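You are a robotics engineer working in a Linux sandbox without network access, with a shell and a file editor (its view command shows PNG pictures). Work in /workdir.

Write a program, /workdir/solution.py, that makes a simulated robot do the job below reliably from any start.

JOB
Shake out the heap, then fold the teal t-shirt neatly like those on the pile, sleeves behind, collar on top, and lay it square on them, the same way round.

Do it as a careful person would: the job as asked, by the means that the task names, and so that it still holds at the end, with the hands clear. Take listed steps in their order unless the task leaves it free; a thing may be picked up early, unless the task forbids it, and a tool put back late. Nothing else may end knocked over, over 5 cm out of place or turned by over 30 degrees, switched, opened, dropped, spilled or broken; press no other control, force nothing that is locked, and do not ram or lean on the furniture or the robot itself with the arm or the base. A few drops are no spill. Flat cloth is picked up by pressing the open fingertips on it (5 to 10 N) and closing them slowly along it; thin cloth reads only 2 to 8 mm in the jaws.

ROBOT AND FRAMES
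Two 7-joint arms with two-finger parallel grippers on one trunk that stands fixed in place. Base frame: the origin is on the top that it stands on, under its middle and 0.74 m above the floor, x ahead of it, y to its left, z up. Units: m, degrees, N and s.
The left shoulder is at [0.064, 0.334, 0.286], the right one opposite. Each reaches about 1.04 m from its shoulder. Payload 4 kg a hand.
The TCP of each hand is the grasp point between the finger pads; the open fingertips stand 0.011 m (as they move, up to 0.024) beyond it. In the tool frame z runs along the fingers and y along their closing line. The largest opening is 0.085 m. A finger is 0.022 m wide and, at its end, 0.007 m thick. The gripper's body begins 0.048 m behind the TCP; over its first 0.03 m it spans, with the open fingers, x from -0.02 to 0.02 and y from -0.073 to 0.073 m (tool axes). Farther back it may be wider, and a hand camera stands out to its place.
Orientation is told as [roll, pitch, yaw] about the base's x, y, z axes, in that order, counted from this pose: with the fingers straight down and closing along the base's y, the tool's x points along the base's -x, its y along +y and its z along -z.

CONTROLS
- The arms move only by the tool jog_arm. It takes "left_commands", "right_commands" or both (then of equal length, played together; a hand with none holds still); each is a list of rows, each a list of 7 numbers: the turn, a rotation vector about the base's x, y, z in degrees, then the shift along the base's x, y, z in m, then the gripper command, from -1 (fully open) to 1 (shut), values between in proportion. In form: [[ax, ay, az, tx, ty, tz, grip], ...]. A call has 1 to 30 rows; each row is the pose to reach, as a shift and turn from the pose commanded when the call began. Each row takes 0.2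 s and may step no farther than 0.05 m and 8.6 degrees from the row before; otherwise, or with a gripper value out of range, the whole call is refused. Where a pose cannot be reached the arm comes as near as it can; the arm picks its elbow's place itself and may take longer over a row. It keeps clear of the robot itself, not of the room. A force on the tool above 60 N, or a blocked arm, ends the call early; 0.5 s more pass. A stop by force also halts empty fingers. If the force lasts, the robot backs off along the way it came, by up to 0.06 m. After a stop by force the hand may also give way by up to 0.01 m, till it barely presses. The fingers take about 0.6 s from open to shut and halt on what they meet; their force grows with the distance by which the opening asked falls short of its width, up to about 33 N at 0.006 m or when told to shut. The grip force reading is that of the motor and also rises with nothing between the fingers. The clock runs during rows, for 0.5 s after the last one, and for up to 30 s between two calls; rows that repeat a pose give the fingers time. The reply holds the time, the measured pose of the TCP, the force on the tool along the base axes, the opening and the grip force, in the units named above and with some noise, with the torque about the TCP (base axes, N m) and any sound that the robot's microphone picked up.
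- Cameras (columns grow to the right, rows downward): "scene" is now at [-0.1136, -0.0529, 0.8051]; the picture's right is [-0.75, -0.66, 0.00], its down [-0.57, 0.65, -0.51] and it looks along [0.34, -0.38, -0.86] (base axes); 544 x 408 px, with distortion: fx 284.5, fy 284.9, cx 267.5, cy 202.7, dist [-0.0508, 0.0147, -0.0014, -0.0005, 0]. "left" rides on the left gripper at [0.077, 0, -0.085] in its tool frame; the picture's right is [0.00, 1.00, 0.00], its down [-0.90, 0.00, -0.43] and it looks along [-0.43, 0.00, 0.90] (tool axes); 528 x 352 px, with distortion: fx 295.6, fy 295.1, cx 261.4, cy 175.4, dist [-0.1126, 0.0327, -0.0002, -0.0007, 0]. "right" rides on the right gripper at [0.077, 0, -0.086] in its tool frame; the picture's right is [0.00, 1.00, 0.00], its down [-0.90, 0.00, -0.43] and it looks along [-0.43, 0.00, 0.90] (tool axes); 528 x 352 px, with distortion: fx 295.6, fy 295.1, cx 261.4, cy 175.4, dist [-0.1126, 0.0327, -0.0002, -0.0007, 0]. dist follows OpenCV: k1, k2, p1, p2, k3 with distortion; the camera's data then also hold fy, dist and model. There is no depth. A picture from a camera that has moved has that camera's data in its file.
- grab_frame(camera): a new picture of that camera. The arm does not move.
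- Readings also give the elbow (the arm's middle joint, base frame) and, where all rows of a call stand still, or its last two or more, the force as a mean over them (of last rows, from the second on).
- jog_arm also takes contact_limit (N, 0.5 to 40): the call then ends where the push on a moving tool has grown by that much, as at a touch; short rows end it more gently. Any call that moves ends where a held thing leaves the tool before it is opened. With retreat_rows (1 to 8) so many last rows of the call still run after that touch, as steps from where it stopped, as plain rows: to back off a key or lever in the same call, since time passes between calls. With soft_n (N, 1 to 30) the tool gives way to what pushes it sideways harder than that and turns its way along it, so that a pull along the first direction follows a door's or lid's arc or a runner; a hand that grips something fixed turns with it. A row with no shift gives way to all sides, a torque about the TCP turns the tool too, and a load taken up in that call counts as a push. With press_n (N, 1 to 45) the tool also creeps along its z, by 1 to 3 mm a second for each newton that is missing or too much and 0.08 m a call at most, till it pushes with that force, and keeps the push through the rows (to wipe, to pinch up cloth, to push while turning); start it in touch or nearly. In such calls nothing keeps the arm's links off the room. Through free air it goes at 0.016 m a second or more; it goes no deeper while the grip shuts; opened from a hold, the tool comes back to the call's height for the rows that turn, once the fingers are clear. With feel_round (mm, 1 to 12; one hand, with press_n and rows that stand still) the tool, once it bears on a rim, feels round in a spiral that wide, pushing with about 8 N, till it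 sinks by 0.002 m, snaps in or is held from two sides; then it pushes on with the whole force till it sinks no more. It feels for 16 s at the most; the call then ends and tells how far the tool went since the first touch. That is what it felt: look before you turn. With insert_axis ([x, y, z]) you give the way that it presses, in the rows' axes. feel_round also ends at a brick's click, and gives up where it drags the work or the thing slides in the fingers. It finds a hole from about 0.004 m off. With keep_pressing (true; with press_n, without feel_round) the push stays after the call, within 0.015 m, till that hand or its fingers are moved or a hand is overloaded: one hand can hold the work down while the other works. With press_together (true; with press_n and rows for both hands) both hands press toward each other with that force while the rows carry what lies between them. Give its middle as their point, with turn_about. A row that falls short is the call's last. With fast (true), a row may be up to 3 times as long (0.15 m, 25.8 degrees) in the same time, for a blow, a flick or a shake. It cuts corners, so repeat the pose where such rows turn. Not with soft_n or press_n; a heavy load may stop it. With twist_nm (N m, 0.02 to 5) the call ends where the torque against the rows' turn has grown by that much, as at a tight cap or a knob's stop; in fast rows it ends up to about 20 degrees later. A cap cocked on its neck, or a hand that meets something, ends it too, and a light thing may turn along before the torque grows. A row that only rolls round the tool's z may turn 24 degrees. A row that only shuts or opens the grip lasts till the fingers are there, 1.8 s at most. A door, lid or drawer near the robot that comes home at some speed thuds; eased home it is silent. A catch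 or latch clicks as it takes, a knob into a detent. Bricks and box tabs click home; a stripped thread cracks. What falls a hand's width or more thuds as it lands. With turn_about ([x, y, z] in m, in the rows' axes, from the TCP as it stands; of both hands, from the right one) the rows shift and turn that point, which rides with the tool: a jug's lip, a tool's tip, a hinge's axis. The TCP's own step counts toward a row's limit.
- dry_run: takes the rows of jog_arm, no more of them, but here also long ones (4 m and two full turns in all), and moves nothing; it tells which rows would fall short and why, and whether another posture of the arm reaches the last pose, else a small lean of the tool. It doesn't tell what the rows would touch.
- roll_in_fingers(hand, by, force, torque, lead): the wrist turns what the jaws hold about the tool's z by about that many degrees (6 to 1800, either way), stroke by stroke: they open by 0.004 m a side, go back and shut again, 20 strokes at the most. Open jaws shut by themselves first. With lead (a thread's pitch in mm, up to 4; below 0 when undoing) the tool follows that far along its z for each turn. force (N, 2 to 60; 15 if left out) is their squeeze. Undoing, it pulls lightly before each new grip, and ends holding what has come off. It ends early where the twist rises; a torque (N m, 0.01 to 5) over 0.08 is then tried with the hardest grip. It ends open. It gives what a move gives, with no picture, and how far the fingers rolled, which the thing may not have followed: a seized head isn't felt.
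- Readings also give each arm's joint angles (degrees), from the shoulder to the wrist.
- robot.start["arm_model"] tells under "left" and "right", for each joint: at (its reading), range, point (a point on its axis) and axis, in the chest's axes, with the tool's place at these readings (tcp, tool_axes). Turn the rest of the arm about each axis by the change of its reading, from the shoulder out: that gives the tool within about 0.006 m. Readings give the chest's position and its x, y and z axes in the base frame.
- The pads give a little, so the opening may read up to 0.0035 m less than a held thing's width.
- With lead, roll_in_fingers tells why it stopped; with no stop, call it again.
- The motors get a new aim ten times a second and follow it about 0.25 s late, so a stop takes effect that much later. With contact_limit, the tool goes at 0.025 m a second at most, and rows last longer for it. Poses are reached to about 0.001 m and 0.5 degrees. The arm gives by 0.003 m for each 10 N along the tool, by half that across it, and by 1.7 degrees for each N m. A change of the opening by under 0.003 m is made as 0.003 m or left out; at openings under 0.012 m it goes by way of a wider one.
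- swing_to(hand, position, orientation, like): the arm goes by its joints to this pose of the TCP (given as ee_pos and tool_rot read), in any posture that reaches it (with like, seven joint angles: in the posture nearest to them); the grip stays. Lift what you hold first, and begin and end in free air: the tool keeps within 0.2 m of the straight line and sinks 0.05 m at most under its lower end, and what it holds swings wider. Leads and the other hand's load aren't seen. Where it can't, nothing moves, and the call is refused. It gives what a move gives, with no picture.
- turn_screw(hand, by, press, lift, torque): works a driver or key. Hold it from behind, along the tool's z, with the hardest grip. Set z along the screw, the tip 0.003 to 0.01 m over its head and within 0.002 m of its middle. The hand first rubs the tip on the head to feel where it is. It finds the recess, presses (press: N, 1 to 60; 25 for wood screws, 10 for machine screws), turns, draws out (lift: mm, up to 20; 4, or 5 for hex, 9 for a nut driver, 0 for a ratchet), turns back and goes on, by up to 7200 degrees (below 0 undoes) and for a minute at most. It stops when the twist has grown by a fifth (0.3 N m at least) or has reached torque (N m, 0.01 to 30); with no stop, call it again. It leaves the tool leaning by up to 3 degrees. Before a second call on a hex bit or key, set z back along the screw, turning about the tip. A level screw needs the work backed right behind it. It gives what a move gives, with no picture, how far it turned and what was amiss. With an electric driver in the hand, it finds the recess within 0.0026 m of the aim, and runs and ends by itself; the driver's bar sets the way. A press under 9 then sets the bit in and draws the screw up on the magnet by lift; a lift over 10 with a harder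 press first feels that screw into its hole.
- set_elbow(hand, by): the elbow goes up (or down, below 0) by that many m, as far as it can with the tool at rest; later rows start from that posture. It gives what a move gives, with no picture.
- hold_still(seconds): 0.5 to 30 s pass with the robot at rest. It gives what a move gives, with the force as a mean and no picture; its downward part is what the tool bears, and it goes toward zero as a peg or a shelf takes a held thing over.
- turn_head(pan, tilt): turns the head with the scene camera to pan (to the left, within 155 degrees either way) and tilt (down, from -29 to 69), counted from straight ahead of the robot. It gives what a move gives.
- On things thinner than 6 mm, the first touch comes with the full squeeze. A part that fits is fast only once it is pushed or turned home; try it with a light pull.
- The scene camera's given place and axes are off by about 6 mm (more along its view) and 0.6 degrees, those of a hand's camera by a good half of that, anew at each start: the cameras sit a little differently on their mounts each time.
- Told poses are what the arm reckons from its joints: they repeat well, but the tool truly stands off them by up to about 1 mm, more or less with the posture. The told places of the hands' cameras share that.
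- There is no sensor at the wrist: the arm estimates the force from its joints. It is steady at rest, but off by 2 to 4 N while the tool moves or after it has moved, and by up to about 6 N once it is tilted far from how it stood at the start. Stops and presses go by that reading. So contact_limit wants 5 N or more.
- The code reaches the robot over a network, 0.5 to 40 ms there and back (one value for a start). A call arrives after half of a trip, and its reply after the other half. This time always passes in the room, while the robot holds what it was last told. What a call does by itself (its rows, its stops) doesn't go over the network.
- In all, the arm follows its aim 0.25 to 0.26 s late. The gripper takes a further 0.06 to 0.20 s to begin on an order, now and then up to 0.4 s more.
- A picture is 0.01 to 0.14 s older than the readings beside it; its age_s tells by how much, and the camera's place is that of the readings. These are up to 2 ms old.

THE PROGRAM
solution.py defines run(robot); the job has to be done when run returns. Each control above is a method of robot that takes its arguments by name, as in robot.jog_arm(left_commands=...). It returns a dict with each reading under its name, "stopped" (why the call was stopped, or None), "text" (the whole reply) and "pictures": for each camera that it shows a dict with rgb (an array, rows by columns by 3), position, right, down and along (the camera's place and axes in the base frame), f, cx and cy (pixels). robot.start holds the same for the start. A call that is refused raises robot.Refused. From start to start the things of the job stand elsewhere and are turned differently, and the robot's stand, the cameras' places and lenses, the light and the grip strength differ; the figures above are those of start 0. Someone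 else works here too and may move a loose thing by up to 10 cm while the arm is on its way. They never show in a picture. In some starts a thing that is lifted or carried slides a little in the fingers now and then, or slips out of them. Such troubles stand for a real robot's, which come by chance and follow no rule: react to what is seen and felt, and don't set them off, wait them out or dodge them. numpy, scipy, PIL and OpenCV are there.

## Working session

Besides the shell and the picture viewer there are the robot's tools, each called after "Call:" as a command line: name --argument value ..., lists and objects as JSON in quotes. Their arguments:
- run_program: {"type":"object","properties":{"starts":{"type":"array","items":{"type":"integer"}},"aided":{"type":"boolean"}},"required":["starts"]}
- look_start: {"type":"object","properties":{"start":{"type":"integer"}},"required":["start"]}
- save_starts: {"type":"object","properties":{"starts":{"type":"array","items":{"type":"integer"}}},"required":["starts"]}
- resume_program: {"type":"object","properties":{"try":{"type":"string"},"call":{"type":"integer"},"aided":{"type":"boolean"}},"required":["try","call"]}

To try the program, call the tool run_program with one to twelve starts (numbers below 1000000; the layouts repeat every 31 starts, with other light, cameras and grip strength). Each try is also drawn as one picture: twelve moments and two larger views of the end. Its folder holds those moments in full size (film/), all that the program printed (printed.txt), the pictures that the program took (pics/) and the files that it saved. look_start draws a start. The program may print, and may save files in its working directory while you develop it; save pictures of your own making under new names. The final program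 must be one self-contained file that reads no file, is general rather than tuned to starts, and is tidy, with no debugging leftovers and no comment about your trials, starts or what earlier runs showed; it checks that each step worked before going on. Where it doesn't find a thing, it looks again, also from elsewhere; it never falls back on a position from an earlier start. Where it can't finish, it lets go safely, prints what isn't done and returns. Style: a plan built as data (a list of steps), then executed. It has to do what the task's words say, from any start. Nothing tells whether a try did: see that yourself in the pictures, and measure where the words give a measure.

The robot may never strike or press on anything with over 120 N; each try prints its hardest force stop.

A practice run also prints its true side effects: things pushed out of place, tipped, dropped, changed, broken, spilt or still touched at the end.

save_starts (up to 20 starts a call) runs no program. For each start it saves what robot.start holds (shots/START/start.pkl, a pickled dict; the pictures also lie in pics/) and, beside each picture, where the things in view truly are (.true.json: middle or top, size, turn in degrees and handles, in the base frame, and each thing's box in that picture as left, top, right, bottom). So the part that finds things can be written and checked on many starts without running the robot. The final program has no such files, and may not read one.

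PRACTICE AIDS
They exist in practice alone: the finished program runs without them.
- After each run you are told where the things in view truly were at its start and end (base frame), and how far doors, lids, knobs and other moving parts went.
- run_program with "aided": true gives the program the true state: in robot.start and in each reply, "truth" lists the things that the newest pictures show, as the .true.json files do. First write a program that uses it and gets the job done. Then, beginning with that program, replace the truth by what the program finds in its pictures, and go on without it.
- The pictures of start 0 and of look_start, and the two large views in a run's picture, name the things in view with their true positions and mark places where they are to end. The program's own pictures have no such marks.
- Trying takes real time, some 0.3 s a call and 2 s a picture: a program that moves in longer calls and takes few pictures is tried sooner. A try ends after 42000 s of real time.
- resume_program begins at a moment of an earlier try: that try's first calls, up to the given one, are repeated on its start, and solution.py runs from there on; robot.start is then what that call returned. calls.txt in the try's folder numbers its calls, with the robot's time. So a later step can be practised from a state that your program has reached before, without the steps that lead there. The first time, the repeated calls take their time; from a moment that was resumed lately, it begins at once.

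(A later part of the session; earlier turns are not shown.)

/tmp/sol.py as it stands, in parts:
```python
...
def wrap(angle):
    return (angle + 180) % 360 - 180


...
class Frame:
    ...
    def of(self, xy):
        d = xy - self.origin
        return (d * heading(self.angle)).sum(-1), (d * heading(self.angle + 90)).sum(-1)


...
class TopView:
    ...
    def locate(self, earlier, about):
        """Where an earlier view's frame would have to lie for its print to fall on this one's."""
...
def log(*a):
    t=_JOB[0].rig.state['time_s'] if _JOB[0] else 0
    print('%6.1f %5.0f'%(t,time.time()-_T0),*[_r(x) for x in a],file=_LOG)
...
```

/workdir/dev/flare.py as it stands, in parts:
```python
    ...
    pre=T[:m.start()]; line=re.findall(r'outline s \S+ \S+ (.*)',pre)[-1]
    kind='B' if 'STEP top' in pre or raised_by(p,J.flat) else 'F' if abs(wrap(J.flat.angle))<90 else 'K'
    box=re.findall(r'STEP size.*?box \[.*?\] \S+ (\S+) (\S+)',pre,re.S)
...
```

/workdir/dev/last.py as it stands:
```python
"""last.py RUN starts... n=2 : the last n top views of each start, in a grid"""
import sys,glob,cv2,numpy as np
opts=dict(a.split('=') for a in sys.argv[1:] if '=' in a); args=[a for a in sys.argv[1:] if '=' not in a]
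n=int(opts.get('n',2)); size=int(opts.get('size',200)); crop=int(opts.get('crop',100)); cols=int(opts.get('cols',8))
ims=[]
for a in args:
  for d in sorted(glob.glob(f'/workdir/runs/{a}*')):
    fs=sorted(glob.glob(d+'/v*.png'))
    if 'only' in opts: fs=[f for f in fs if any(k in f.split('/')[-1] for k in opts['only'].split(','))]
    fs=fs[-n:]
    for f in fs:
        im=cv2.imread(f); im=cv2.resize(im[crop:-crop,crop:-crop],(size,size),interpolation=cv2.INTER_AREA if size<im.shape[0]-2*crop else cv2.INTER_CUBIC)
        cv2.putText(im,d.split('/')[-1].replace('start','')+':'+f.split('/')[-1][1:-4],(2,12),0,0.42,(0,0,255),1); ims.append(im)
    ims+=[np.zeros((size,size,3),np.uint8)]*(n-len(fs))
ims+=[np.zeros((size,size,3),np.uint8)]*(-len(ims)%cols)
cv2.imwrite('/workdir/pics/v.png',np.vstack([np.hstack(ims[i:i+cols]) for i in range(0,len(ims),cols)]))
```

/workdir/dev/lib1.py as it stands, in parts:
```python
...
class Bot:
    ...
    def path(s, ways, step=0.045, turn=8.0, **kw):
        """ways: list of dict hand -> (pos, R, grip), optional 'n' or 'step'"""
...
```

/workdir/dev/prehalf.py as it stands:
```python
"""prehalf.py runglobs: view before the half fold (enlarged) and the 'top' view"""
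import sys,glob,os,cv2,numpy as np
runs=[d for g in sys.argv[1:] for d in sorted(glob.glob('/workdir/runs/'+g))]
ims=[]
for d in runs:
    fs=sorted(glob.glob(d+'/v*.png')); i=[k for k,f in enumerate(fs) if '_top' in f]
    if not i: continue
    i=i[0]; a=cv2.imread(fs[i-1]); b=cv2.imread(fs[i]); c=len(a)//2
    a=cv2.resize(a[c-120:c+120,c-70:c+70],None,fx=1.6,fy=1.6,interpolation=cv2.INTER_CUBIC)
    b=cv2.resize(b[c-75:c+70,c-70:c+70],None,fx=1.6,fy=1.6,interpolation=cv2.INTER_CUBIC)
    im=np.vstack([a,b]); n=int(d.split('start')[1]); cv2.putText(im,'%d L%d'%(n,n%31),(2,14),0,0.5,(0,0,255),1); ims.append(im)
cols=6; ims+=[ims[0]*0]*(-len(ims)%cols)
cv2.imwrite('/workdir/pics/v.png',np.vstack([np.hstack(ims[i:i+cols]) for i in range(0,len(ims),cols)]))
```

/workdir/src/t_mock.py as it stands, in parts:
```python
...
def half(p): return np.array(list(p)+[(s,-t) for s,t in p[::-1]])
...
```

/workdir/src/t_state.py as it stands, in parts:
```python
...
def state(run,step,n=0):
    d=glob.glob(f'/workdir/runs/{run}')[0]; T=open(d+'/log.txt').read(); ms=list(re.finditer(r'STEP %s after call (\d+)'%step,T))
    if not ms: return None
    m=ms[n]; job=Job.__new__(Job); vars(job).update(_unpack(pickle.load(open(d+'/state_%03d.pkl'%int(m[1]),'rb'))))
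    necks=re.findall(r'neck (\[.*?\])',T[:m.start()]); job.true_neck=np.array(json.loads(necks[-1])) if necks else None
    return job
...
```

View /workdir/pics/v.png

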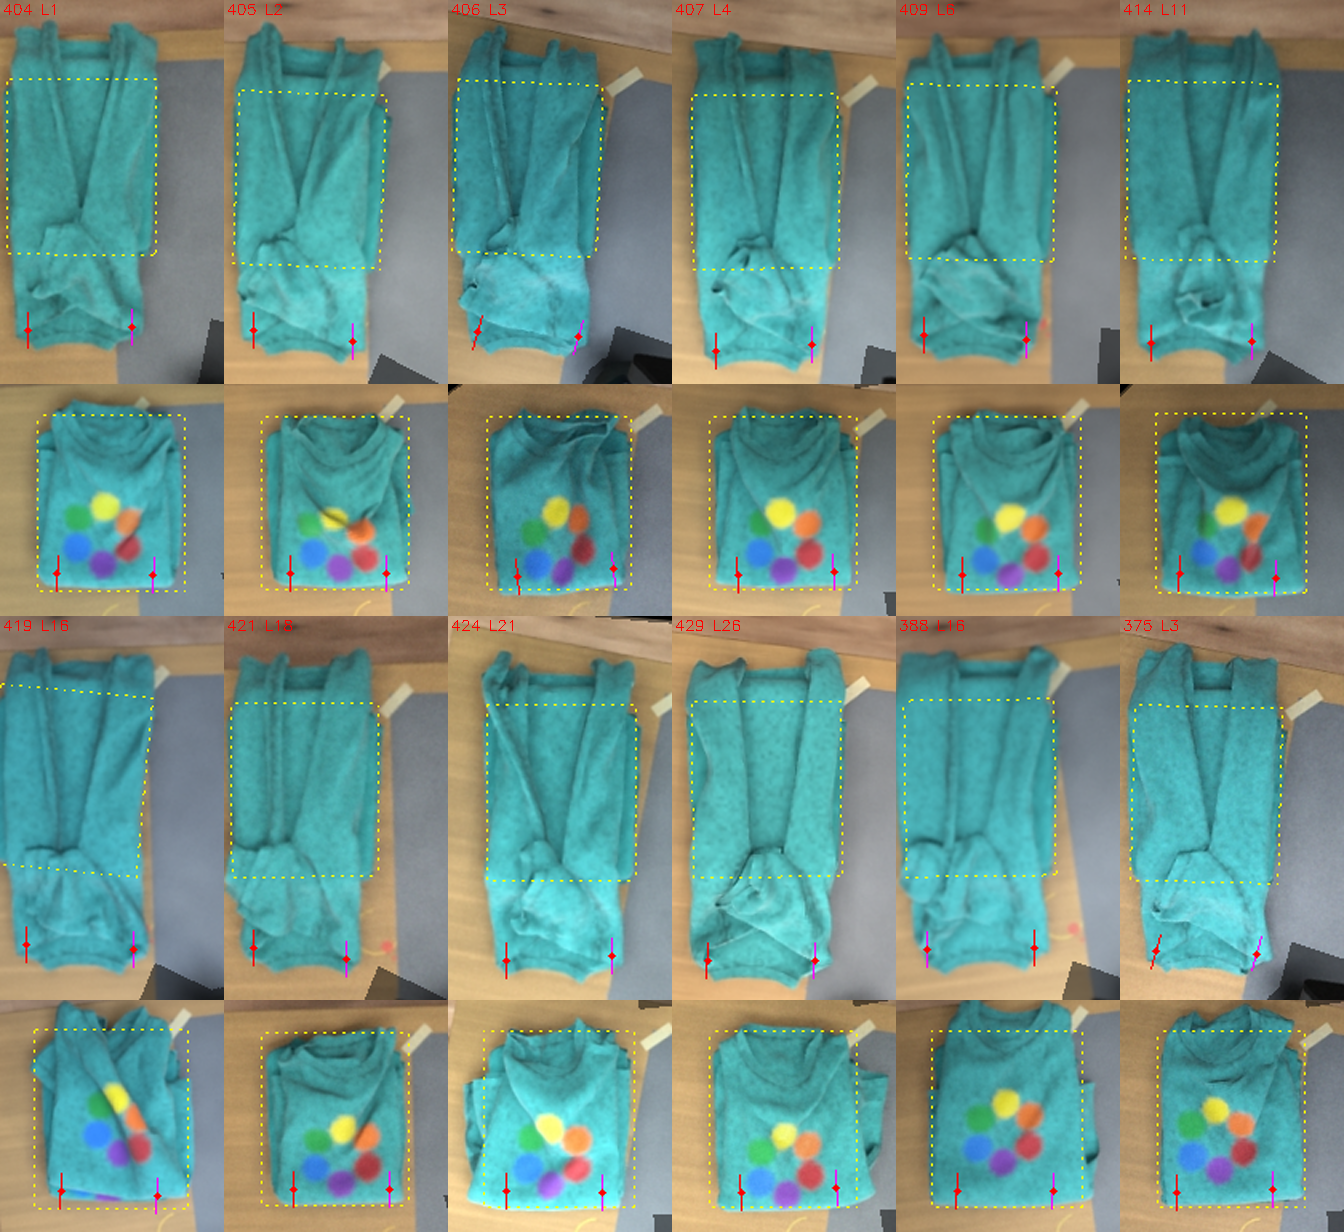

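```bash
cd /workdir; cat src/b_arm.py; cat src/t_state.py
```

```text
# ---------------------------------------------------------------- arm model
# A pose is [x, y, z, yaw, lean x, lean y]: the TCP of the upright hand, the side that its
# camera is on (the fingers close across it) and the angle by which it leans on its fingertips.

SHOULDER = {'left': np.array([0.06, 0.33, 0.286]), 'right': np.array([0.06, -0.33, 0.286])}
UPPER_ARM, FOREARM, HAND_LENGTH = 0.421, 0.314, 0.3095
FINGERTIPS = 0.018                          # where they hold cloth, beyond the TCP
HAND_CAMERA = np.array([0.077, 0.0, -0.085])
HAND_CAMERA_AXES = np.array([[0, 1, 0], [-0.9, 0, -0.43], [-0.43, 0, 0.9]]).T
HAND_BALLS = np.array([                     # x, y, z in the tool frame, and radius
    [0, 0.018, 0, 0.014], [0, -0.018, 0, 0.014], [0, 0.036, -0.058, 0.026],
    [0, -0.036, -0.058, 0.026], [0.083, 0, -0.097, 0.032], [0, 0, -0.11, 0.045],
    [0, 0, -0.175, 0.047], [0, 0, -0.24, 0.047], [0, 0, -0.31, 0.052]])
ALONG_FOREARM, ALONG_UPPER_ARM = np.arange(1, 5)[:, None] / 4, np.arange(1, 6)[:, None] / 5
ARM_RADII = np.r_[HAND_BALLS[:, 3], np.full(9, 0.053)]
WARY_RADII = np.r_[HAND_BALLS[:, 3], np.full(9, 0.068)]     # the elbows may drift
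POSTS = np.array([[0, 0, 0.057], [0.06, 0.33, 0.048], [0.06, -0.33, 0.048]])    # x, y, radius
BODY_BALLS = np.array(
    [[0, 0, z, 0.058] for z in (0.02, 0.07, 0.12)]
    + [[-0.27 * (z - 0.14), 0, z, 0.04] for z in np.arange(0.19, 0.85, 0.08)]
    + [[x, y, z, 0.061] for x, y, _ in POSTS[1:] for z in (0.03, 0.09, 0.15, 0.21)])
BALKED = {hand: [] for hand in HANDS}       # the balls of each arm at poses that it didn't reach

LEANS = {
    'fixed': np.zeros((1, 2)),
    'pinch': np.arange(-30, 31, 6)[:, None] * np.array([1.0, 0.0]),     # both tips stay level
    'free': np.vstack([np.zeros((1, 2))] + [
        size * heading(np.arange(count) * 360 / count)
        for size, count in ((11, 8), (22, 8), (35, 12), (50, 12))])}
TOO_HARD = 20.0


@dataclass
class Key:
    """A waypoint of one hand; `freedom` and `slack` tell how its lean and yaw may vary."""
    point: np.ndarray
    yaw: float
    gap: float = 0.0
    lean: np.ndarray = field(default_factory=lambda: np.zeros(2))
    freedom: str = 'free'
    slack: float = 0.0
    step: float = 0.045
    slide: np.ndarray = field(default_factory=lambda: np.zeros(2))     # while the fingers shut
    stiff: float = 0.0      # how far beyond the fingertips the held cloth follows their lean


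def tool_axes(pose):
    """The tool's axes, as the columns of a matrix."""
    c, s = np.moveaxis(heading(pose[..., 3]), -1, 0)
    o = np.zeros_like(c)
    upright = np.stack([c, s, o, s, -c, o, o, o, o - 1], -1).reshape(c.shape + (3, 3))
    tilt = np.radians(np.stack([-pose[..., 5], pose[..., 4], o], -1)).reshape(-1, 3)
    return Rotation.from_rotvec(tilt).as_matrix().reshape(upright.shape) @ upright


def tcp_shift(axes):
    """How far the TCP moves as the hand leans over."""
    return -FINGERTIPS * (axes[..., 2] + UP)


def tcp_of(pose):
    return pose[..., :3] + tcp_shift(tool_axes(pose))


def ramp(value, easy, limit):
    """A cost that starts at `easy`, is 1 at `limit` and rises steeply beyond it."""
    v = np.maximum((value - easy) / (limit - easy), 0)
    return np.minimum(v, 1) ** 2 + 3 * TOO_HARD * np.maximum(v - 1, 0)


def gap_between(balls, radii, others, other_radii):
    """The least distance between two sets of balls."""
    square = ((balls ** 2).sum(-1)[..., None] + (others ** 2).sum(-1)[..., None, :]
              - 2 * balls @ np.swapaxes(others, -1, -2))
    return (np.sqrt(np.maximum(square, 0)) - radii[:, None] - other_radii).min((-1, -2))


class Arm:
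    """One arm, elbow up, at an array of poses."""

    def __init__(self, hand, pose):
        axes, shoulder = tool_axes(pose), SHOULDER[hand]
        tcp = pose[..., :3] + tcp_shift(axes)
        wrist = tcp - HAND_LENGTH * axes[..., 2]
        self.span = norm(wrist - shoulder)
        self.radius = norm((wrist - shoulder)[..., :2])
        out = unit(wrist - shoulder)
        d = np.clip(self.span, 0.12, UPPER_ARM + FOREARM - 1e-3)[..., None]
        foot = (UPPER_ARM ** 2 - FOREARM ** 2 + d * d) / (2 * d)
        rise = np.sqrt(np.maximum(UPPER_ARM ** 2 - foot ** 2, 0))
        self.elbow = shoulder + foot * out + rise * unit(UP - out * out[..., 2:])
        along = (unit(wrist - self.elbow) * axes[..., 2]).sum(-1)
        self.bend = np.degrees(np.arccos(np.clip(along, -1, 1)))
        side = np.cross(UP, out)
        self.twist = np.degrees(np.arctan2((side * axes[..., 0]).sum(-1),
                                           -(side * axes[..., 1]).sum(-1)))
        self.hand, self.shoulder, self.wrist, self.fingers = hand, shoulder, wrist, axes[..., 2]
        self.lean = norm(pose[..., 4:6])
        wrist, elbow = wrist[..., None, :], self.elbow[..., None, :]
        self.balls = np.concatenate([
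            tcp[..., None, :] + HAND_BALLS[:, :3] @ np.swapaxes(axes, -1, -2),
            wrist + ALONG_FOREARM * (elbow - wrist),
            elbow + ALONG_UPPER_ARM * (shoulder - elbow)], -2)

    def joints(self):
        """The joint angles, from the shoulder to the wrist, but for a lean to the side."""
        mirror, way = np.sign(self.shoulder[1]), bearing(self.wrist - self.shoulder)
        links = np.array([self.elbow - self.shoulder, self.wrist - self.elbow, self.fingers])
        tilts = np.degrees(np.arctan2(links[:, :2] @ heading(way), links[:, 2]))
        shoulder, elbow, wrist = wrap(np.diff(tilts, prepend=0))
        return [-mirror * way, shoulder, 0, elbow, 0, wrist, -mirror * self.twist]

    def strain(self, pile=None):
        """The cost of nearing a joint's end, the robot's body, the table or the pile."""
        body = gap_between(self.balls[..., :-4, :], ARM_RADII[:-4],
                           BODY_BALLS[:, :3], BODY_BALLS[:, 3])
        own = norm(self.balls[..., :7, :] - self.shoulder) - ARM_RADII[:7] - 0.07
        low, radii = self.balls[..., 2:6, :], ARM_RADII[2:6]
        ground = low[..., 2] - radii
        if pile is not None:
            ground = np.minimum(ground, np.maximum(ground - pile.top,
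                                                   pile.outside(low[..., :2]) - radii))
        return (ramp(self.span, 0.30, 0.262) + ramp(self.span, 0.66, 0.715)
                + ramp(self.bend, 100, 113) + ramp(self.radius, 0.25, 0.15)
                + ramp(np.abs(self.twist) + 0.4 * np.minimum(self.lean, 35), 122, 165)
                + ramp(body, 0.04, 0.012) + ramp(own.min(-1), 0.08, 0.03)
                + ramp(ground.min(-1), 0.025, 0.006)
                + TOO_HARD * sum(norm(self.balls - balls).max(-1) < 0.05 for balls in BALKED[self.hand]))

    def crowding(self, balls):
        """The cost of nearing the other arm."""
        return ramp(gap_between(self.balls, WARY_RADII, balls, WARY_RADII), 0.055, 0.018)


class Choices:
    """The poses that one hand may take at each of its keys."""

    def __init__(self, hand, keys, turn, skew, pile):
        count = len(LEANS['free'])
        self.poses = np.zeros((len(keys), count, 6))
        extras = np.zeros((len(keys), count))
        moves = unit(np.diff([key.point[:2] for key in keys[:1] + keys], axis=0))
        for poses, extra, key, move in zip(self.poses, extras, keys, moves):
            leans = np.resize(LEANS[key.freedom], (count, 2))
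            yaw = key.yaw + skew * key.slack
            poses[:, :4] = *key.point, yaw + turn
            poses[:, 4:] = Frame(key.lean, yaw).at(*leans.T)
            poses[:, :2] += key.stiff * np.sin(np.radians(poses[:, 4:] - key.lean))
            extra[:] = ((norm(leans) / (20 if key.freedom == 'pinch' else 50)) ** 2
                        + (skew * key.slack / 50) ** 2)
            if key.gap and key.freedom == 'free':       # fingers that point ahead would hook the cloth
                extra += 2 * ramp(-poses[:, 4:] @ move, 5, 28)
        self.arm = Arm(hand, self.poses)
        self.cost = self.arm.strain(pile) + extras + ramp(norm(self.poses[..., 4:]), 55, 72)
        before, after = self.poses[:-1, :, None], self.poses[1:, None, :]
        free = np.array([key.freedom != 'pinch' for key in keys[1:]])[:, None, None]
        room = 15 + 170 * free * norm(after[..., :3] - before[..., :3])
        wanted = np.diff([key.lean for key in keys], axis=0)[:, None, None]
        jump = np.abs(self.arm.twist[1:, None, :] - self.arm.twist[:-1, :, None]) > 110
        sway = (norm(after[..., 4:] - before[..., 4:] - wanted) / room) ** 2
        self.change = sway + sway ** 2 / 2 + 5 * TOO_HARD * jump

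    def best(self, other=None):
        """The cheapest chain of poses: its cost, the poses and the arm's balls."""
        cost = self.cost if other is None else self.cost + self.arm.crowding(other[:, None])
        total, back = cost[0], []
        for change, here in zip(self.change, cost[1:]):
            back.append((total[:, None] + change).argmin(0))
            total = (total[:, None] + change).min(0) + here
        chain = [total.argmin()]
        for step in reversed(back):
            chain.insert(0, step[chain[0]])
        index = np.arange(len(chain)), chain
        return total.min(), self.poses[index], self.arm.balls[index]


@dataclass
class Route:
    """Keys of one or both hands, played together, and the poses chosen for them."""
    keys: dict
    poses: dict
    cost: float


def solve(keys, pile=None, turns=(0, 180)):
    """Choose each hand's camera side and leans so that the arms stay at ease and apart."""
    def cheapest_first(picks):
        return sorted(picks, key=lambda pick: sum(chain[0] for _, chain in pick))

    options = []
    for hand in keys:
        skews = (-1, -0.5, 0, 0.5, 1) if any(key.slack for key in keys[hand]) else (0,)
        sides = [[Choices(hand, keys[hand], turn, skew, pile) for skew in skews] for turn in turns]
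        options.append([[(choice, choice.best()) for choice in side] for side in sides])
    best = Route(keys, {}, np.inf)
    for pick in cheapest_first(pick for sides in itertools.product(*options)
                               for pick in cheapest_first(itertools.product(*sides))[:7]):
        choices, alone = zip(*pick)
        least = sum(chain[0] for chain in alone)
        for first in range(len(pick)):      # the hand that gives way first
            if least + 3 * first >= best.cost:
                break
            chains = list(alone)
            if len(pick) == 2:
                for i in (first, 1 - first, first, 1 - first):
                    chains[i] = choices[i].best(chains[1 - i][2])
            cost = sum(chain[0] for chain in chains)
            if len(pick) == 2 and cost < best.cost:     # they mustn't meet between two keys either
                one, other = (Arm(hand, (chain[1][1:] + chain[1][:-1]) / 2) for hand, chain in zip(keys, chains))
                cost += np.maximum(one.crowding(other.balls) - TOO_HARD / 2, 0).sum()
            if cost < best.cost:
                best = Route(keys, {hand: chain[1] for hand, chain in zip(keys, chains)}, cost)
    return best


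def solve_either(tracks, pile=None):
    """Solve one or two tracks of keys, giving each to the hand that suits it best."""
    route = min((solve(dict(zip(hands, tracks)), pile)
                 for hands in itertools.permutations(HANDS, len(tracks))), key=lambda r: r.cost)
    if route.cost > 0.8 * TOO_HARD:         # then the fingers may close somewhat askew
        route = solve({hand: [replace(key, slack=30) for key in track]
                       for hand, track in route.keys.items()}, pile)
    return route
"""helpers to load saved job states with the present source"""
import re,os
from t_lib import *
import dataclasses,t_lib
def _unpack(x):
    if isinstance(x,tuple) and x and isinstance(x[0],str) and x[0]=='DC':
        c=getattr(t_lib,x[1]); names={f.name for f in dataclasses.fields(c)}; return c(**{k:_unpack(x[2].get(k)) for k in names})
    if isinstance(x,tuple) and x and isinstance(x[0],str) and x[0]=='TV':
        p=Picture(x[1],BODY_BALLS[:1,:3],[0],False); p.clear=x[2].astype(np.float32); return TopView(p,_unpack(x[3]),x[4],x[5],x[6])
    if isinstance(x,dict): return {k:_unpack(v) for k,v in x.items()}
    if isinstance(x,list): return [_unpack(v) for v in x]
    return x
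def state(run,step,n=0):
    d=glob.glob(f'/workdir/runs/{run}')[0]; T=open(d+'/log.txt').read(); ms=list(re.finditer(r'STEP %s after call (\d+)'%step,T))
    if not ms: return None
    m=ms[n]; job=Job.__new__(Job); vars(job).update(_unpack(pickle.load(open(d+'/state_%03d.pkl'%int(m[1]),'rb'))))
    necks=re.findall(r'neck (\[.*?\])',T[:m.start()]); job.true_neck=np.array(json.loads(necks[-1])) if necks else None
    return job
def px(v,xy): return tuple(int(round((v.ticks[-1]-c)/v.cell)) for c in v.frame.of(xy)[::-1])
def grid(ims,cols):
    ims=ims+[np.zeros_like(ims[0])]*(-len(ims)%cols); cv2.imwrite('/workdir/pics/v.png',np.vstack([np.hstack(ims[i:i+cols]) for i in range(0,len(ims),cols)]))
```

```bash
cd /workdir/src; cat > ../dev/half.py <<'E'
"""half.py RUNGLOB: B half fold geometry against the result"""
from t_state import *
for d in sorted(sum([glob.glob('/workdir/runs/'+g) for g in sys.argv[1:]],[])):
    r=os.path.basename(d); T=open(d+'/log.txt').read()
    if 'STEP top' not in T: continue
    try: a=state(r,'top'); b=state(r,'stack'); h=state(r,'half')
    except Exception as e: print(r,e); continue
    if not b or not h.on_pile: continue
    p,f=a.pile,a.flat; seg=T[T.index('STEP half'):T.index('STEP top')]
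    m=re.findall(r'([lr]) at (\[.*?\]) yaw (\S+) lean (\S+)',seg)[-2:]
    w=re.findall(r'([lr]) w(\S+) g(\d+) z(\S+)',[l for l in seg.split('\n') if 'pinched' in l][-1]); w={x[0]:x[1:] for x in w}
    top,mis=b.view.locate(b.pile_view,p)
    print(r[-12:].replace('start',''),'L%2d'%(int(d.split('start')[1])%31),'flat-pile %4.1f neck %4.0f %3.0f laid %4.0f %3.0f|'%(wrap(f.angle-p.angle),*(1000*np.array(p.of(f.origin))),*(1000*np.array(p.of(a.laid.origin)))),
      *['%s s%2.0f t%3.0f y%3.0f l%5s w%.1f g%2s|'%(x[0],*(1000*np.array(f.of(np.array(json.loads(x[1]))))),(float(x[2])-f.angle)%180-90,x[3],1000*float(w[x[0]][0]),w[x[0]][1]) for x in m],
      'top %3.0f %3.0f %3.0f'%(*(1000*np.array(p.of(top.origin))),wrap(top.angle-p.angle)),re.search(r'RESULT (.*)',T)[1])
E
PYTHONPATH=.:../dev:$PYTHONPATH python3 ../dev/half.py '027*' '028*' '029*' '030*'
```

```text
027_311 L 1 flat-pile -3.0 neck -226  20 laid  151  -0| r s32 t 67 y  0 l 0/22 w4.1 g23| l s22 t-67 y  0 l24/24 w3.7 g23| top  24   2   5 (0.013, 0.005, 0.007, 6.0, 0.127)
027_312 L 2 flat-pile  5.0 neck -227 -25 laid  150   8| l s34 t 67 y -0 l24/35 w3.8 g 7| r s28 t-67 y -0 l 0/11 w4.8 g20| top  14  12   5 (0.013, -0.014, 0.022, 7.0, 0.16)
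027_313 L 3 flat-pile  0.5 neck -238  -3 laid  149   0| l s32 t 67 y-15 l30/35 w2.1 g23| r s28 t-67 y-15 l  6/6 w4.0 g24| top   4   8   6 (0.014, -0.023, 0.03, 11.0, 0.24)
027_314 L 4 flat-pile -1.9 neck -242  13 laid  151   0| l s30 t 67 y  0 l18/35 w2.4 g23| r s25 t-67 y  0 l  6/6 w3.1 g23| top   2 -10   0 (0.019, -0.02, -0.016, -5.0, 0.211)
027_316 L 6 flat-pile  1.4 neck -228 -10 laid  149  -0| l s33 t 67 y -0 l12/22 w3.6 g27| r s28 t-66 y -0 l12/22 w4.4 g29| top  15  -8   0 (0.021, -0.008, -0.016, -3.0, 0.212)
027_321 L11 flat-pile -2.7 neck -235  11 laid  150  -8| l s23 t 66 y -0 l24/35 w2.4 g43| r s28 t-67 y -0 l  0/6 w3.5 g43| top  20  -0  -1 (0.011, 0.002, 0.008, 0.0, 0.137)
027_326 L16 flat-pile  1.4 neck -231  -9 laid  151  -0| r s28 t 67 y -0 l 6/11 w4.3 g12| l s26 t-67 y -0 l24/35 w3.5 g 7| top  20   2   1 (0.006, 0.0, 0.012, -1.0, 0.116)
027_328 L18 flat-pile  2.0 neck -228 -14 laid  152  -0| l s29 t 67 y -0 l12/22 w2.4 g39| r s29 t-67 y -0 l12/22 w4.1 g39| top  16   5   7 (0.031, -0.012, -0.002, 1.0, 0.133)
027_331 L21 flat-pile  1.0 neck -218  -6 laid  149   0| l s23 t 67 y -0 l24/35 w3.2 g38| r s30 t-67 y -0 l  0/6 w3.6 g38| top  17   8   0 (0.008, -0.002, 0.022, 3.0, 0.132)
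027_336 L26 flat-pile -4.0 neck -233  27 laid  151  -0| l s25 t 67 y -0 l18/35 w2.5 g26| r s31 t-67 y -0 l  6/6 w4.0 g26| top  12 -12  -1 (0.009, -0.008, -0.012, -3.0, 0.141)
028_344 L 3 flat-pile  4.2 neck -223 -27 laid  150  -0| l s26 t 63 y-15 l30/30 w2.7 g36| r s19 t-64 y-30 l 6/22 w6.5 g 8| top  54   7   7 (0.018, 0.032, 0.016, 5.0, 0.136)
028_357 L16 flat-pile 15.0 neck -209 -97 laid  151  -0| l s15 t 67 y -0 l24/35 w4.0 g14| r s36 t-68 y -0 l 0/11 w2.7 g42| top  -3  63  18 (0.026, -0.014, 0.071, 16.0, 0.326)
028_359 L18 flat-pile -1.5 neck -237  11 laid  150  -0| l s32 t 67 y -0 l12/12 w3.2 g40| r s25 t-67 y -0 l18/22 w3.5 g40| top  24  -2   3 (0.013, 0.0, 0.002, -3.0, 0.132)
029_374 L 2 flat-pile  0.4 neck -248  -2 laid  135  -0| l s29 t 65 y -0 l18/22 w4.0 g14| r s31 t-67 y -0 l 6/22 w4.0 g38| top  36  12   1 (0.015, 0.022, 0.016, 2.0, 0.173)
029_375 L 3 flat-pile  0.9 neck -223  -5 laid  150   0| l s27 t 63 y-15 l24/24 w2.9 g31| r s24 t-63 y-15 l 0/11 w4.3 g30| top  39  18   3 (0.028, 0.026, 0.004, 1.0, 0.129)
029_388 L16 flat-pile -0.2 neck -229   2 laid  150  -0| r s28 t 67 y -0 l 6/11 w4.0 g22| l s28 t-68 y -0 l24/35 w4.0 g23| top  48   2  -1 (0.03, 0.034, 0.0, 0.0, 0.153)
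030_404 L 1 flat-pile -0.3 neck -226   3 laid  150  -0| l s21 t 64 y  0 l18/35 w3.6 g22| r s27 t-67 y  0 l12/12 w5.2 g22| top  25   6  -2 (0.013, 0.004, 0.002, -3.0, 0.125)
030_405 L 2 flat-pile  1.2 neck -224   0 laid  148   8| l s35 t 62 y -0 l24/35 w3.5 g28| r s23 t-62 y -0 l 6/11 w3.5 g27| top  12  -4   1 (0.004, 0.004, 0.0, 1.0, 0.105)
030_406 L 3 flat-pile  1.3 neck -232  -8 laid  147   0| l s27 t 61 y-15 l30/30 w2.0 g24| r s23 t-64 y-15 l 6/22 w4.4 g24| top  13   6   8 (0.022, -0.007, 0.027, 13.0, 0.133)
030_407 L 4 flat-pile -0.8 neck -233   5 laid  149   0| l s20 t 59 y -0 l24/35 w3.0 g26| r s29 t-62 y -0 l 6/12 w4.2 g26| top  16   2   3 (0.006, 0.004, -0.004, -4.0, 0.129)
030_409 L 6 flat-pile  0.7 neck -237   3 laid  149   8| l s32 t 65 y  0 l18/22 w4.7 g20| r s27 t-64 y  0 l12/12 w4.7 g22| top  10  -4   1 (0.007, 0.002, 0.006, -3.0, 0.103)
030_414 L11 flat-pile  0.5 neck -240  -3 laid  151   0| l s24 t 63 y -0 l24/35 w3.5 g36| r s27 t-63 y -0 l 0/11 w3.5 g13| top  17  -7  -6 (0.005, 0.012, 0.004, 1.0, 0.125)
030_419 L16 flat-pile  5.3 neck -236 -36 laid  152  -0| l s34 t 67 y  0 l12/12 w4.0 g20| r s28 t-67 y  0 l12/22 w6.1 g14| top  52 -10  -6 (0.021, 0.04, -0.024, -7.0, 0.129)
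030_421 L18 flat-pile -1.3 neck -226   9 laid  148  -0| l s28 t 57 y  0 l18/35 w3.6 g28| r s15 t-59 y  0 l18/18 w3.6 g28| top  20 -10   0 (0.007, 0.008, -0.008, 0.0, 0.167)
030_424 L21 flat-pile -0.6 neck -233   4 laid  151   0| l s23 t 65 y -0 l18/22 w2.4 g31| r s30 t-67 y -0 l 6/12 w3.6 g30| top  19   7  -1 (0.023, 0.008, 0.012, 0.0, 0.169)
030_429 L26 flat-pile -1.3 neck -245   9 laid  149   0| l s29 t 67 y -0 l18/35 w3.3 g45| r s32 t-67 y -0 l  6/6 w4.1 g34| top   8   5   7 (0.017, -0.006, 0.01, 0.0, 0.127)
```

```bash
cd /workdir
python3 - <<'E'
import re,glob,os,json
for d in sorted(glob.glob('runs/02[4-9]*')+glob.glob('runs/030*')):
    try: T=open(d+'/log.txt').read()
    except: continue
    for m in re.finditer(r'STEP half(.*?)STEP (\w+)',T,re.S):
        if m[2]!='fetch': continue
        seg=m[1]; r=re.findall(r'route (\S+) (.*)',seg); p=[l for l in seg.split('\n') if 'pinched' in l]
        rest=T[m.end():]; b=re.search(r'STEP size.*?box \[.*?\] (\S+) (\S+) (\S+)',rest,re.S); res=re.search(r'RESULT (.*)',rest)
        if not p or not b: continue
        print(os.path.basename(d).replace('start',''),'L%2d'%(int(d.split('start')[1])%31),r[-1][0],re.findall(r'([lr]) at .*? yaw (\S+) lean (\S+)',r[-1][1]),re.findall(r'w0.00(\d+)',p[-1]),'box',b[2],b[3],res and res[1])
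E
```

```text
024_253 L 5 4.5 [('l', '91', '0/11'), ('r', '286', '6/11')] ['32', '40'] box 0.221 0.174 (0.019, -0.018, -0.006, 4.0, 0.211)
024_256 L 8 7.7 [('l', '82', '6/11'), ('r', '292', '12/12')] ['44', '32'] box 0.214 0.164 (0.004, -0.006, -0.011, -3.0, 0.175)
024_258 L10 10.6 [('l', '321', '6/12'), ('r', '321', '18/35')] ['32', '32'] box 0.207 0.163 (0.014, -0.012, -0.02, -5.0, 0.167)
024_261 L13 4.2 [('l', '93', '6/11'), ('r', '288', '0/11')] ['35', '32'] box 0.222 0.175 (0.016, -0.022, -0.01, -3.0, 0.216)
024_262 L14 5.0 [('l', '92', '0/11'), ('r', '272', '0/11')] ['15', '33'] box 0.216 0.172 None
024_267 L19 7.0 [('r', '250', '0/35'), ('l', '430', '6/11')] ['43', '29'] box 0.215 0.177 (0.011, 0.006, -0.0, 1.0, 0.123)
024_268 L20 6.3 [('r', '-72', '6/11'), ('l', '108', '0/35')] ['38', '28'] box 0.212 0.174 (0.006, -0.014, 0.002, -1.0, 0.224)
024_270 L22 8.9 [('l', '59', '24/24'), ('r', '269', '0/11')] ['36', '27'] box 0.208 0.175 (0.015, -0.011, -0.018, -3.0, 0.203)
024_277 L29 11.4 [('r', '241', '0/50'), ('l', '421', '12/24')] ['45', '45'] box 0.221 0.158 (0.009, 0.003, -0.006, -1.0, 0.119)
025_286 L 7 8.9 [('l', '79', '0/11'), ('r', '289', '0/11')] ['36', '39'] box 0.222 0.176 (0.013, -0.004, 0.002, 4.0, 0.165)
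027_322 L12 8.0 [('l', '79', '0/11'), ('r', '289', '6/22')] ['33', '23'] box 0.225 0.184 (0.015, -0.013, -0.006, -3.0, 0.145)
027_325 L15 15.2 [('r', '238', '0/50'), ('l', '418', '18/30')] ['24', '24'] box 0.258 0.207 None
028_341 L 0 28.7 [('r', '399', '12/12'), ('l', '429', '30/35')] ['35', '32'] box 0.221 0.165 (0.017, 0.018, -0.009, -3.0, 0.131)
028_346 L 5 5.5 [('l', '94', '6/11'), ('r', '289', '0/22')] ['24', '33'] box 0.233 0.178 (0.012, -0.01, -0.014, -3.0, 0.128)
028_349 L 8 9.3 [('l', '78', '0/11'), ('r', '303', '6/11')] ['23', '35'] box 0.244 0.185 (0.019, -0.002, -0.014, -3.0, 0.132)
028_354 L13 6.7 [('l', '79', '6/11'), ('r', '289', '0/22')] ['16', '48'] box 0.229 0.173 (0.018, 0.004, -0.014, -2.0, 0.141)
028_355 L14 12.5 [('r', '411', '24/24'), ('l', '411', '12/22')] ['36', '39'] box 0.232 0.175 None
028_356 L15 10.1 [('r', '270', '0/22'), ('l', '435', '12/22')] ['32', '40'] box 0.229 0.166 (0.012, 0.01, -0.006, -3.0, 0.107)
028_360 L19 8.8 [('r', '275', '0/22'), ('l', '440', '12/22')] ['23', '32'] box 0.246 0.17 (0.01, 0.008, -0.01, 1.0, 0.131)
028_360 L19 9.9 [('r', '275', '0/35'), ('l', '440', '12/22')] ['40', '17'] box 0.227 0.177 (0.013, 0.024, -0.008, -1.0, 0.153)
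028_369 L28 17.3 [('r', '378', '6/6'), ('l', '438', '24/35')] ['29', '35'] box 0.233 0.169 (0.022, 0.034, -0.018, -6.0, 0.152)
028_370 L29 22.1 [('r', '398', '12/12'), ('l', '428', '30/35')] ['40', '36'] box 0.238 0.163 None
029_372 L 0 12.9 [('r', '265', '0/35'), ('l', '430', '18/24')] ['43', '43'] box 0.226 0.164 (0.013, 0.023, 0.004, 0.0, 0.111)
029_377 L 5 6.5 [('l', '104', '0/11'), ('r', '284', '6/22')] ['19', '43'] box 0.23 0.165 (0.015, 0.007, -0.005, 0.0, 0.111)
029_381 L 9 11.4 [('l', '74', '6/11'), ('r', '299', '6/11')] ['32', '32'] box 0.233 0.18 (0.016, -0.0, -0.012, 0.0, 0.118)
029_386 L14 7.0 [('l', '87', '0/0'), ('r', '282', '6/11')] ['36', '40'] box 0.221 0.178 (0.004, -0.004, 0.0, -1.0, 0.151)
029_387 L15 11.0 [('r', '260', '6/35'), ('l', '440', '6/22')] ['22', '37'] box 0.234 0.165 (0.012, 0.012, -0.014, -2.0, 0.119)
029_391 L19 18.3 [('r', '257', '0/22'), ('l', '452', '24/24')] ['32', '21'] box 0.243 0.173 (0.019, 0.008, -0.018, -4.0, 0.12)
029_400 L28 10.1 [('r', '276', '6/22'), ('l', '441', '6/22')] ['41', '32'] box 0.224 0.165 (0.013, 0.018, -0.005, 2.0, 0.132)
029_401 L29 30.4 [('r', '382', '0/11'), ('l', '442', '30/35')] ['40', '32'] box 0.25 0.171 (0.016, 0.016, -0.016, -1.0, 0.128)
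029_402 L30 7.1 [('r', '266', '6/22'), ('l', '446', '6/22')] ['35', '29'] box 0.247 0.173 (0.011, 0.014, 0.01, 3.0, 0.131)
030_423 L20 10.4 [('l', '72', '0/0'), ('r', '297', '6/11')] ['32', '37'] box 0.226 0.174 (0.02, -0.004, 0.002, -2.0, 0.128)
030_431 L28 14.4 [('r', '395', '6/11'), ('l', '440', '24/35')] ['42', '23'] box 0.244 0.184 (0.011, 0.018, 0.002, 1.0, 0.084)
```

```bash
cd /workdir; python3 dev/last.py 030_start419 n=15 size=260 crop=40 cols=5; grep -vE "swing_to|elbow|look |shift " runs/030_start419/log.txt | sed -n '88,150p' | cut -c1-200
```

```text
 685.9  5268    STOP jog_arm stopped in row 1 (left hand): the force on the tool changed by as much as was asked; the commanded pose now lies on the 
 685.9  5268    taut 0.249 l w0.0047 g19 z0.354 F[1.4, -5.3, -0.2] r w0.0051 g20 z0.354 F[-2.7, 3.1, -0.2]
 697.2  5447 STEP spread after call 251
 705.9  5458 TROUBLE I can't see the shirt -> find l w0.0851 g0 z0.456 F[-1.4, -1.6, 0.6] r w0.0300 g0 z0.270 F[-0.1, 0.8, -0.3]
 707.8  5459 STEP find after call 256
 716.1  5465 TROUBLE the shirt has come down on the pile -> top l w0.0851 g0 z0.270 F[1.1, -2.9, 1.8] r w0.0851 g0 z0.336 F[-0.5, -1.7, -1.4]
 717.9  5466 STEP top after call 262
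 726.3  5473 TROUBLE I can't make out a folded shirt -> None l w0.0851 g0 z0.455 F[-0.2, -3.2, 0.9] r w0.0851 g0 z0.270 F[0.4, 0.8, 1.5]
 728.0  5474 STEP unstack after call 270
 728.0  5474    route 15.3 l at [0.357, 0.019] yaw 38 lean 24/54 r at [0.262, -0.054] yaw 38 lean 12/25
 744.1  5563 TROUBLE the right hand caught no cloth -> None l w0.0029 g19 z0.056 F[2.4, 0.5, 6.2] r w0.0000 g16 z0.057 F[-0.2, -0.4, 1.8]
 747.2  5599 STEP unstack after call 279
 747.2  5599    route 15.3 l at [0.364, 0.01] yaw 38 lean 24/54 r at [0.269, -0.064] yaw 38 lean 12/25
 759.8  5718 TROUBLE the right hand caught no cloth -> None l w0.0021 g20 z0.045 F[-1.2, 0.6, 6.5] r w0.0000 g16 z0.052 F[-0.9, 0.0, 2.7]
 762.9  5766 STEP unstack after call 288
 762.9  5766    route 15.7 l at [0.372, 0.0] yaw 38 lean 24/54 r at [0.277, -0.073] yaw 38 lean 12/25
 775.5  5860 TROUBLE the left hand caught no cloth -> None l w0.0000 g15 z0.039 F[2.6, -2.3, 3.2] r w0.0015 g20 z0.054 F[-0.7, -0.2, 2.8]
 779.2  5900 STEP unstack after call 297
 779.2  5901    route 13.5 l at [0.379, -0.009] yaw 38 lean 6/54 r at [0.284, -0.083] yaw 248 lean 6/23
 795.2  5934 TROUBLE the left hand caught no cloth -> None l w0.0000 g16 z0.076 F[-0.8, -1.9, 0.5] r w0.0000 g16 z0.072 F[0.7, 0.2, -0.6]
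 797.1  5939 STEP find after call 306
 808.3  5953    lays {True: ([0.196, 0.094], -49.366, True, 0.41, 24.714), 'shaken': ([0.196, -0.231], 37.634, True, 0.29, 8.153)} place [0.37, -0.096]
 808.3  5953 STEP shake after call 311
 816.9  5959    route 0.9 l at [0.272, -0.143] yaw 351 lean 0/30 r at [0.515, -0.183] yaw 351 lean 0/30
 826.7  5972    STOP jog_arm stopped in row 5 (right hand): the force on the tool passed its limit at 60 N (the readings are from after the stop); th
 826.7  5972 TROUBLE a move was stopped (stopped in row 5 (right hand): the force on the tool passed its limit at 60 N (the readings are from after the stop); the commanded pose is now the measured on
 828.6  5984 STEP shake after call 322
 835.9  5990    route 11.2 l at [0.5, -0.195] yaw 248 lean 24/35 r at [0.41, -0.265] yaw 248 lean 12/30
 850.8  6014    STOP jog_arm stopped in row 5 (right hand): the force on the tool passed its limit at 76 N (the readings are from after the stop); th
 850.8  6014 TROUBLE a move was stopped (stopped in row 5 (right hand): the force on the tool passed its limit at 76 N (the readings are from after the stop); the commanded pose is now the measured on
 852.7  6026 STEP shake after call 334
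 862.1  6033    route 9.6 l at [0.506, -0.19] yaw 248 lean 18/35 r at [0.41, -0.264] yaw 248 lean 12/30
 892.4  6300    regrip l w0.0553 g4 z0.039 F[1.4, -4.0, 4.5] r w0.0000 g11 z0.063 F[-1.7, 0.6, 4.9]
 892.4  6300 TROUBLE the right hand caught no cloth -> None l w0.0553 g4 z0.039 F[1.4, -4.0, 4.5] r w0.0000 g11 z0.063 F[-1.7, 0.6, 4.9]
 899.6  6403    STOP jog_arm stopped in row 10 (left hand): the held thing left the tool; the commanded pose is now the measured one
 899.6  6403 STEP shake after call 348
 909.1  6412    route 0.9 l at [0.445, -0.07] yaw 261 lean 6/30 r at [0.416, -0.26] yaw 261 lean 0/30
 919.9  6429    STOP jog_arm stopped in row 5 (right hand): the force on the tool passed its limit at 60 N (the readings are from after the stop); th
 919.9  6429 TROUBLE a move was stopped (stopped in row 5 (right hand): the force on the tool passed its limit at 60 N (the readings are from after the stop); the commanded pose is now the measured on
 921.8  6439 END
```

View /workdir/pics/v.png

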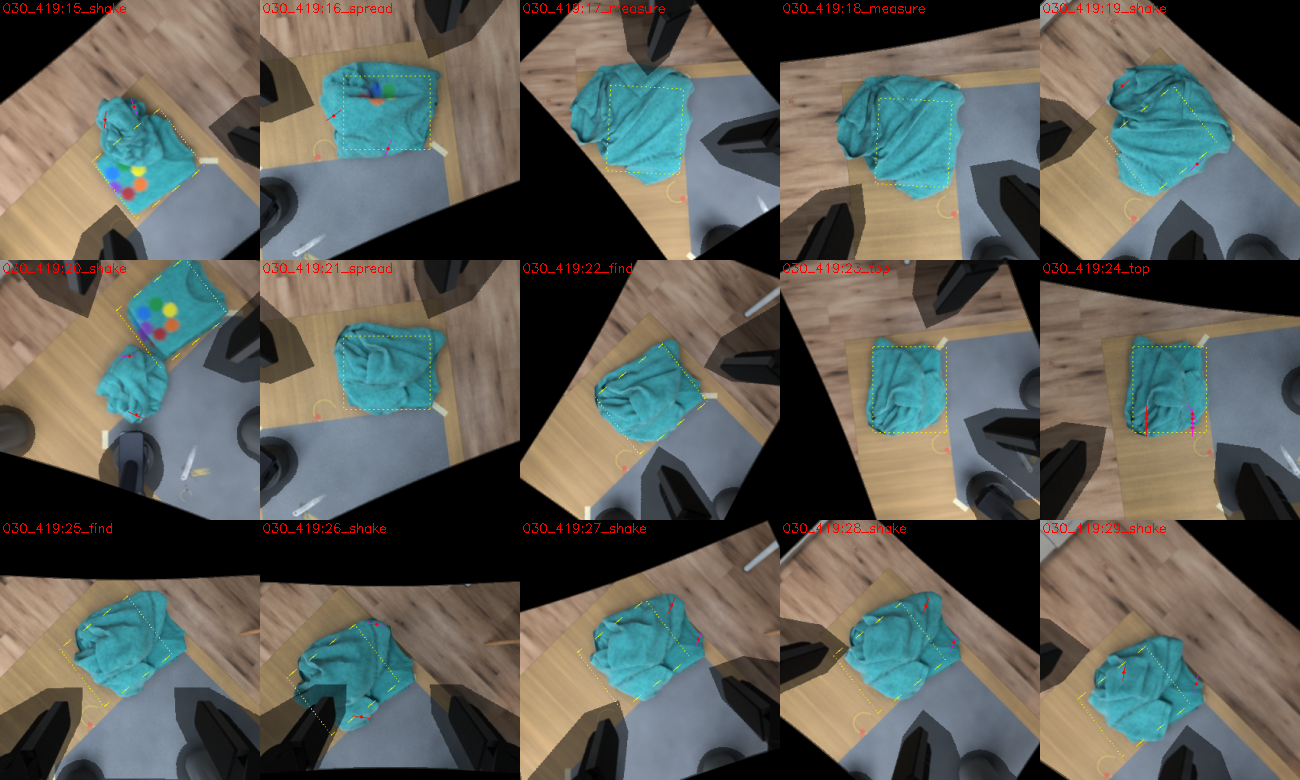

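```bash
cd /workdir; python3 - <<'E'
import re,glob,os,json,collections
n=collections.Counter()
for d in sorted(glob.glob('runs/02*')+glob.glob('runs/030*')):
    try: T=open(d+'/log.txt').read()
    except: continue
    for seg in re.split(r'(?=STEP )',T):
        st=seg[5:].split(' after')[0]
        p=re.search(r'pinched l w(\S+) g(\d+) .*? r w(\S+) g(\d+)',seg)
        if not p: continue
        rg='regrip' in seg; weak=[(float(p[i]),int(p[i+1])) for i in (1,3) if int(p[i+1])<12 and float(p[i])<0.02]
        slip='slipped' in seg or 'left the tool' in seg
        n[st,rg,bool(weak),slip]+=1
        if st in('shake','spread','unfold') and (weak or slip): print(os.path.basename(d),st,rg,p.groups(),'SLIP' if slip else '',re.findall(r'taut (\S+) l w(\S+) g(\d+).*?r w(\S+) g(\d+)',seg))
for k in sorted(n): print(k,n[k])
E
```

```text
020_start145 spread True ('0.0036', '4', '0.0039', '6')  [('0.293', '0.0039', '5', '0.0044', '5')]
020_start150 shake True ('0.0045', '9', '0.0040', '26')  [('0.476', '0.0035', '7', '0.0035', '26')]
021_start162 shake True ('0.0064', '11', '0.0048', '30')  [('0.436', '0.0059', '11', '0.0048', '29')]
022_start186 shake True ('0.0029', '10', '0.0059', '22')  [('0.413', '0.0029', '10', '0.0055', '22')]
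022_start186 shake True ('0.0044', '11', '0.0020', '32')  [('0.173', '0.0044', '9', '0.0020', '31')]
022_start197 shake True ('0.0056', '5', '0.0044', '28')  [('0.475', '0.0052', '4', '0.0040', '28')]
022_start199 spread True ('0.0040', '10', '0.0028', '33')  [('0.306', '0.0036', '9', '0.0028', '33')]
022_start206 shake True ('0.0040', '7', '0.0055', '13')  [('0.376', '0.0033', '5', '0.0048', '22')]
022_start210 shake True ('0.0040', '21', '0.0040', '21') SLIP [('0.5', '0.0040', '21', '0.0040', '21')]
022_start214 spread True ('0.0035', '6', '0.0035', '21')  [('0.198', '0.0035', '6', '0.0035', '21')]
023_start222 shake True ('0.0065', '22', '0.0047', '9')  [('0.426', '0.0060', '21', '0.0045', '9')]
023_start229 shake True ('0.0060', '11', '0.0048', '23')  [('0.431', '0.0052', '23', '0.0048', '23')]
023_start244 spread True ('0.0040', '8', '0.0027', '38')  [('0.299', '0.0040', '8', '0.0027', '38')]
024_start268 shake True ('0.0053', '38', '0.0049', '11')  [('0.435', '0.0053', '38', '0.0049', '11')]
024_start274 spread True ('0.0029', '34', '0.0035', '7')  [('0.297', '0.0029', '34', '0.0035', '8')]
024_start274 shake True ('0.0035', '10', '0.0041', '34') SLIP []
024_start274 spread True ('0.0049', '10', '0.0041', '12')  [('0.275', '0.0043', '10', '0.0035', '11')]
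025_start285 spread True ('0.0038', '10', '0.0029', '10')  [('0.296', '0.0038', '9', '0.0029', '10')]
025_start290 spread True ('0.0040', '6', '0.0028', '31')  [('0.289', '0.0040', '6', '0.0024', '31')]
027_start316 spread True ('0.0039', '10', '0.0023', '28')  [('0.302', '0.0039', '10', '0.0023', '28')]
027_start325 shake True ('0.0044', '32', '0.0044', '11')  [('0.439', '0.0044', '33', '0.0040', '10')]
028_start341 spread True ('0.0029', '25', '0.0038', '9')  [('0.302', '0.0026', '25', '0.0038', '8')]
028_start349 unfold True ('0.0023', '23', '0.0032', '7')  [('0.185', '0.0023', '23', '0.0023', '4')]
028_start349 shake False ('0.0075', '13', '0.0035', '23') SLIP []
028_start357 unfold True ('0.0024', '14', '0.0036', '42') SLIP []
028_start370 shake True ('0.0044', '9', '0.0044', '35')  [('0.432', '0.0040', '8', '0.0040', '35')]
029_start375 shake True ('0.0041', '10', '0.0032', '31')  [('0.295', '0.0035', '10', '0.0032', '31')]
029_start387 shake True ('0.0044', '7', '0.0052', '29')  [('0.433', '0.0041', '7', '0.0048', '29')]
029_start388 shake True ('0.0040', '8', '0.0015', '23')  [('0.426', '0.0040', '7', '0.0015', '22')]
029_start388 unfold True ('0.0059', '13', '0.0029', '3')  [('0.166', '0.0048', '23', '0.0024', '3')]
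029_start388 spread True ('0.0044', '23', '0.0029', '3')  [('0.222', '0.0044', '23', '0.0029', '2')]
029_start388 shake True ('0.0024', '6', '0.0040', '20')  [('0.357', '0.0024', '6', '0.0040', '20')]
030_start419 unfold True ('0.0047', '20', '0.0025', '5') SLIP []
030_start419 shake True ('0.0032', '9', '0.0029', '4') SLIP []
('half', False, False, False) 78
('half', False, False, True) 1
('half', True, False, False) 24
('half', True, True, False) 14
('left side', False, False, False) 91
('left side', False, True, False) 32
('right side', False, False, False) 105
('right side', False, True, False) 17
('shake', False, False, False) 91
('shake', False, False, True) 1
('shake', True, False, False) 61
('shake', True, False, True) 1
('shake', True, True, False) 15
('shake', True, True, True) 2
('spread', False, False, False) 136
('spread', True, False, False) 14
('spread', True, True, False) 11
('stack', False, False, False) 84
('stack', False, True, False) 18
('stack', True, False, False) 4
('trim', False, False, False) 7
('trim', False, True, False) 1
('unfold', False, False, False) 5
('unfold', True, False, True) 1
('unfold', True, True, False) 2
('unfold', True, True, True) 1
('unstack', False, False, False) 2
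('unstack', False, True, False) 1
```

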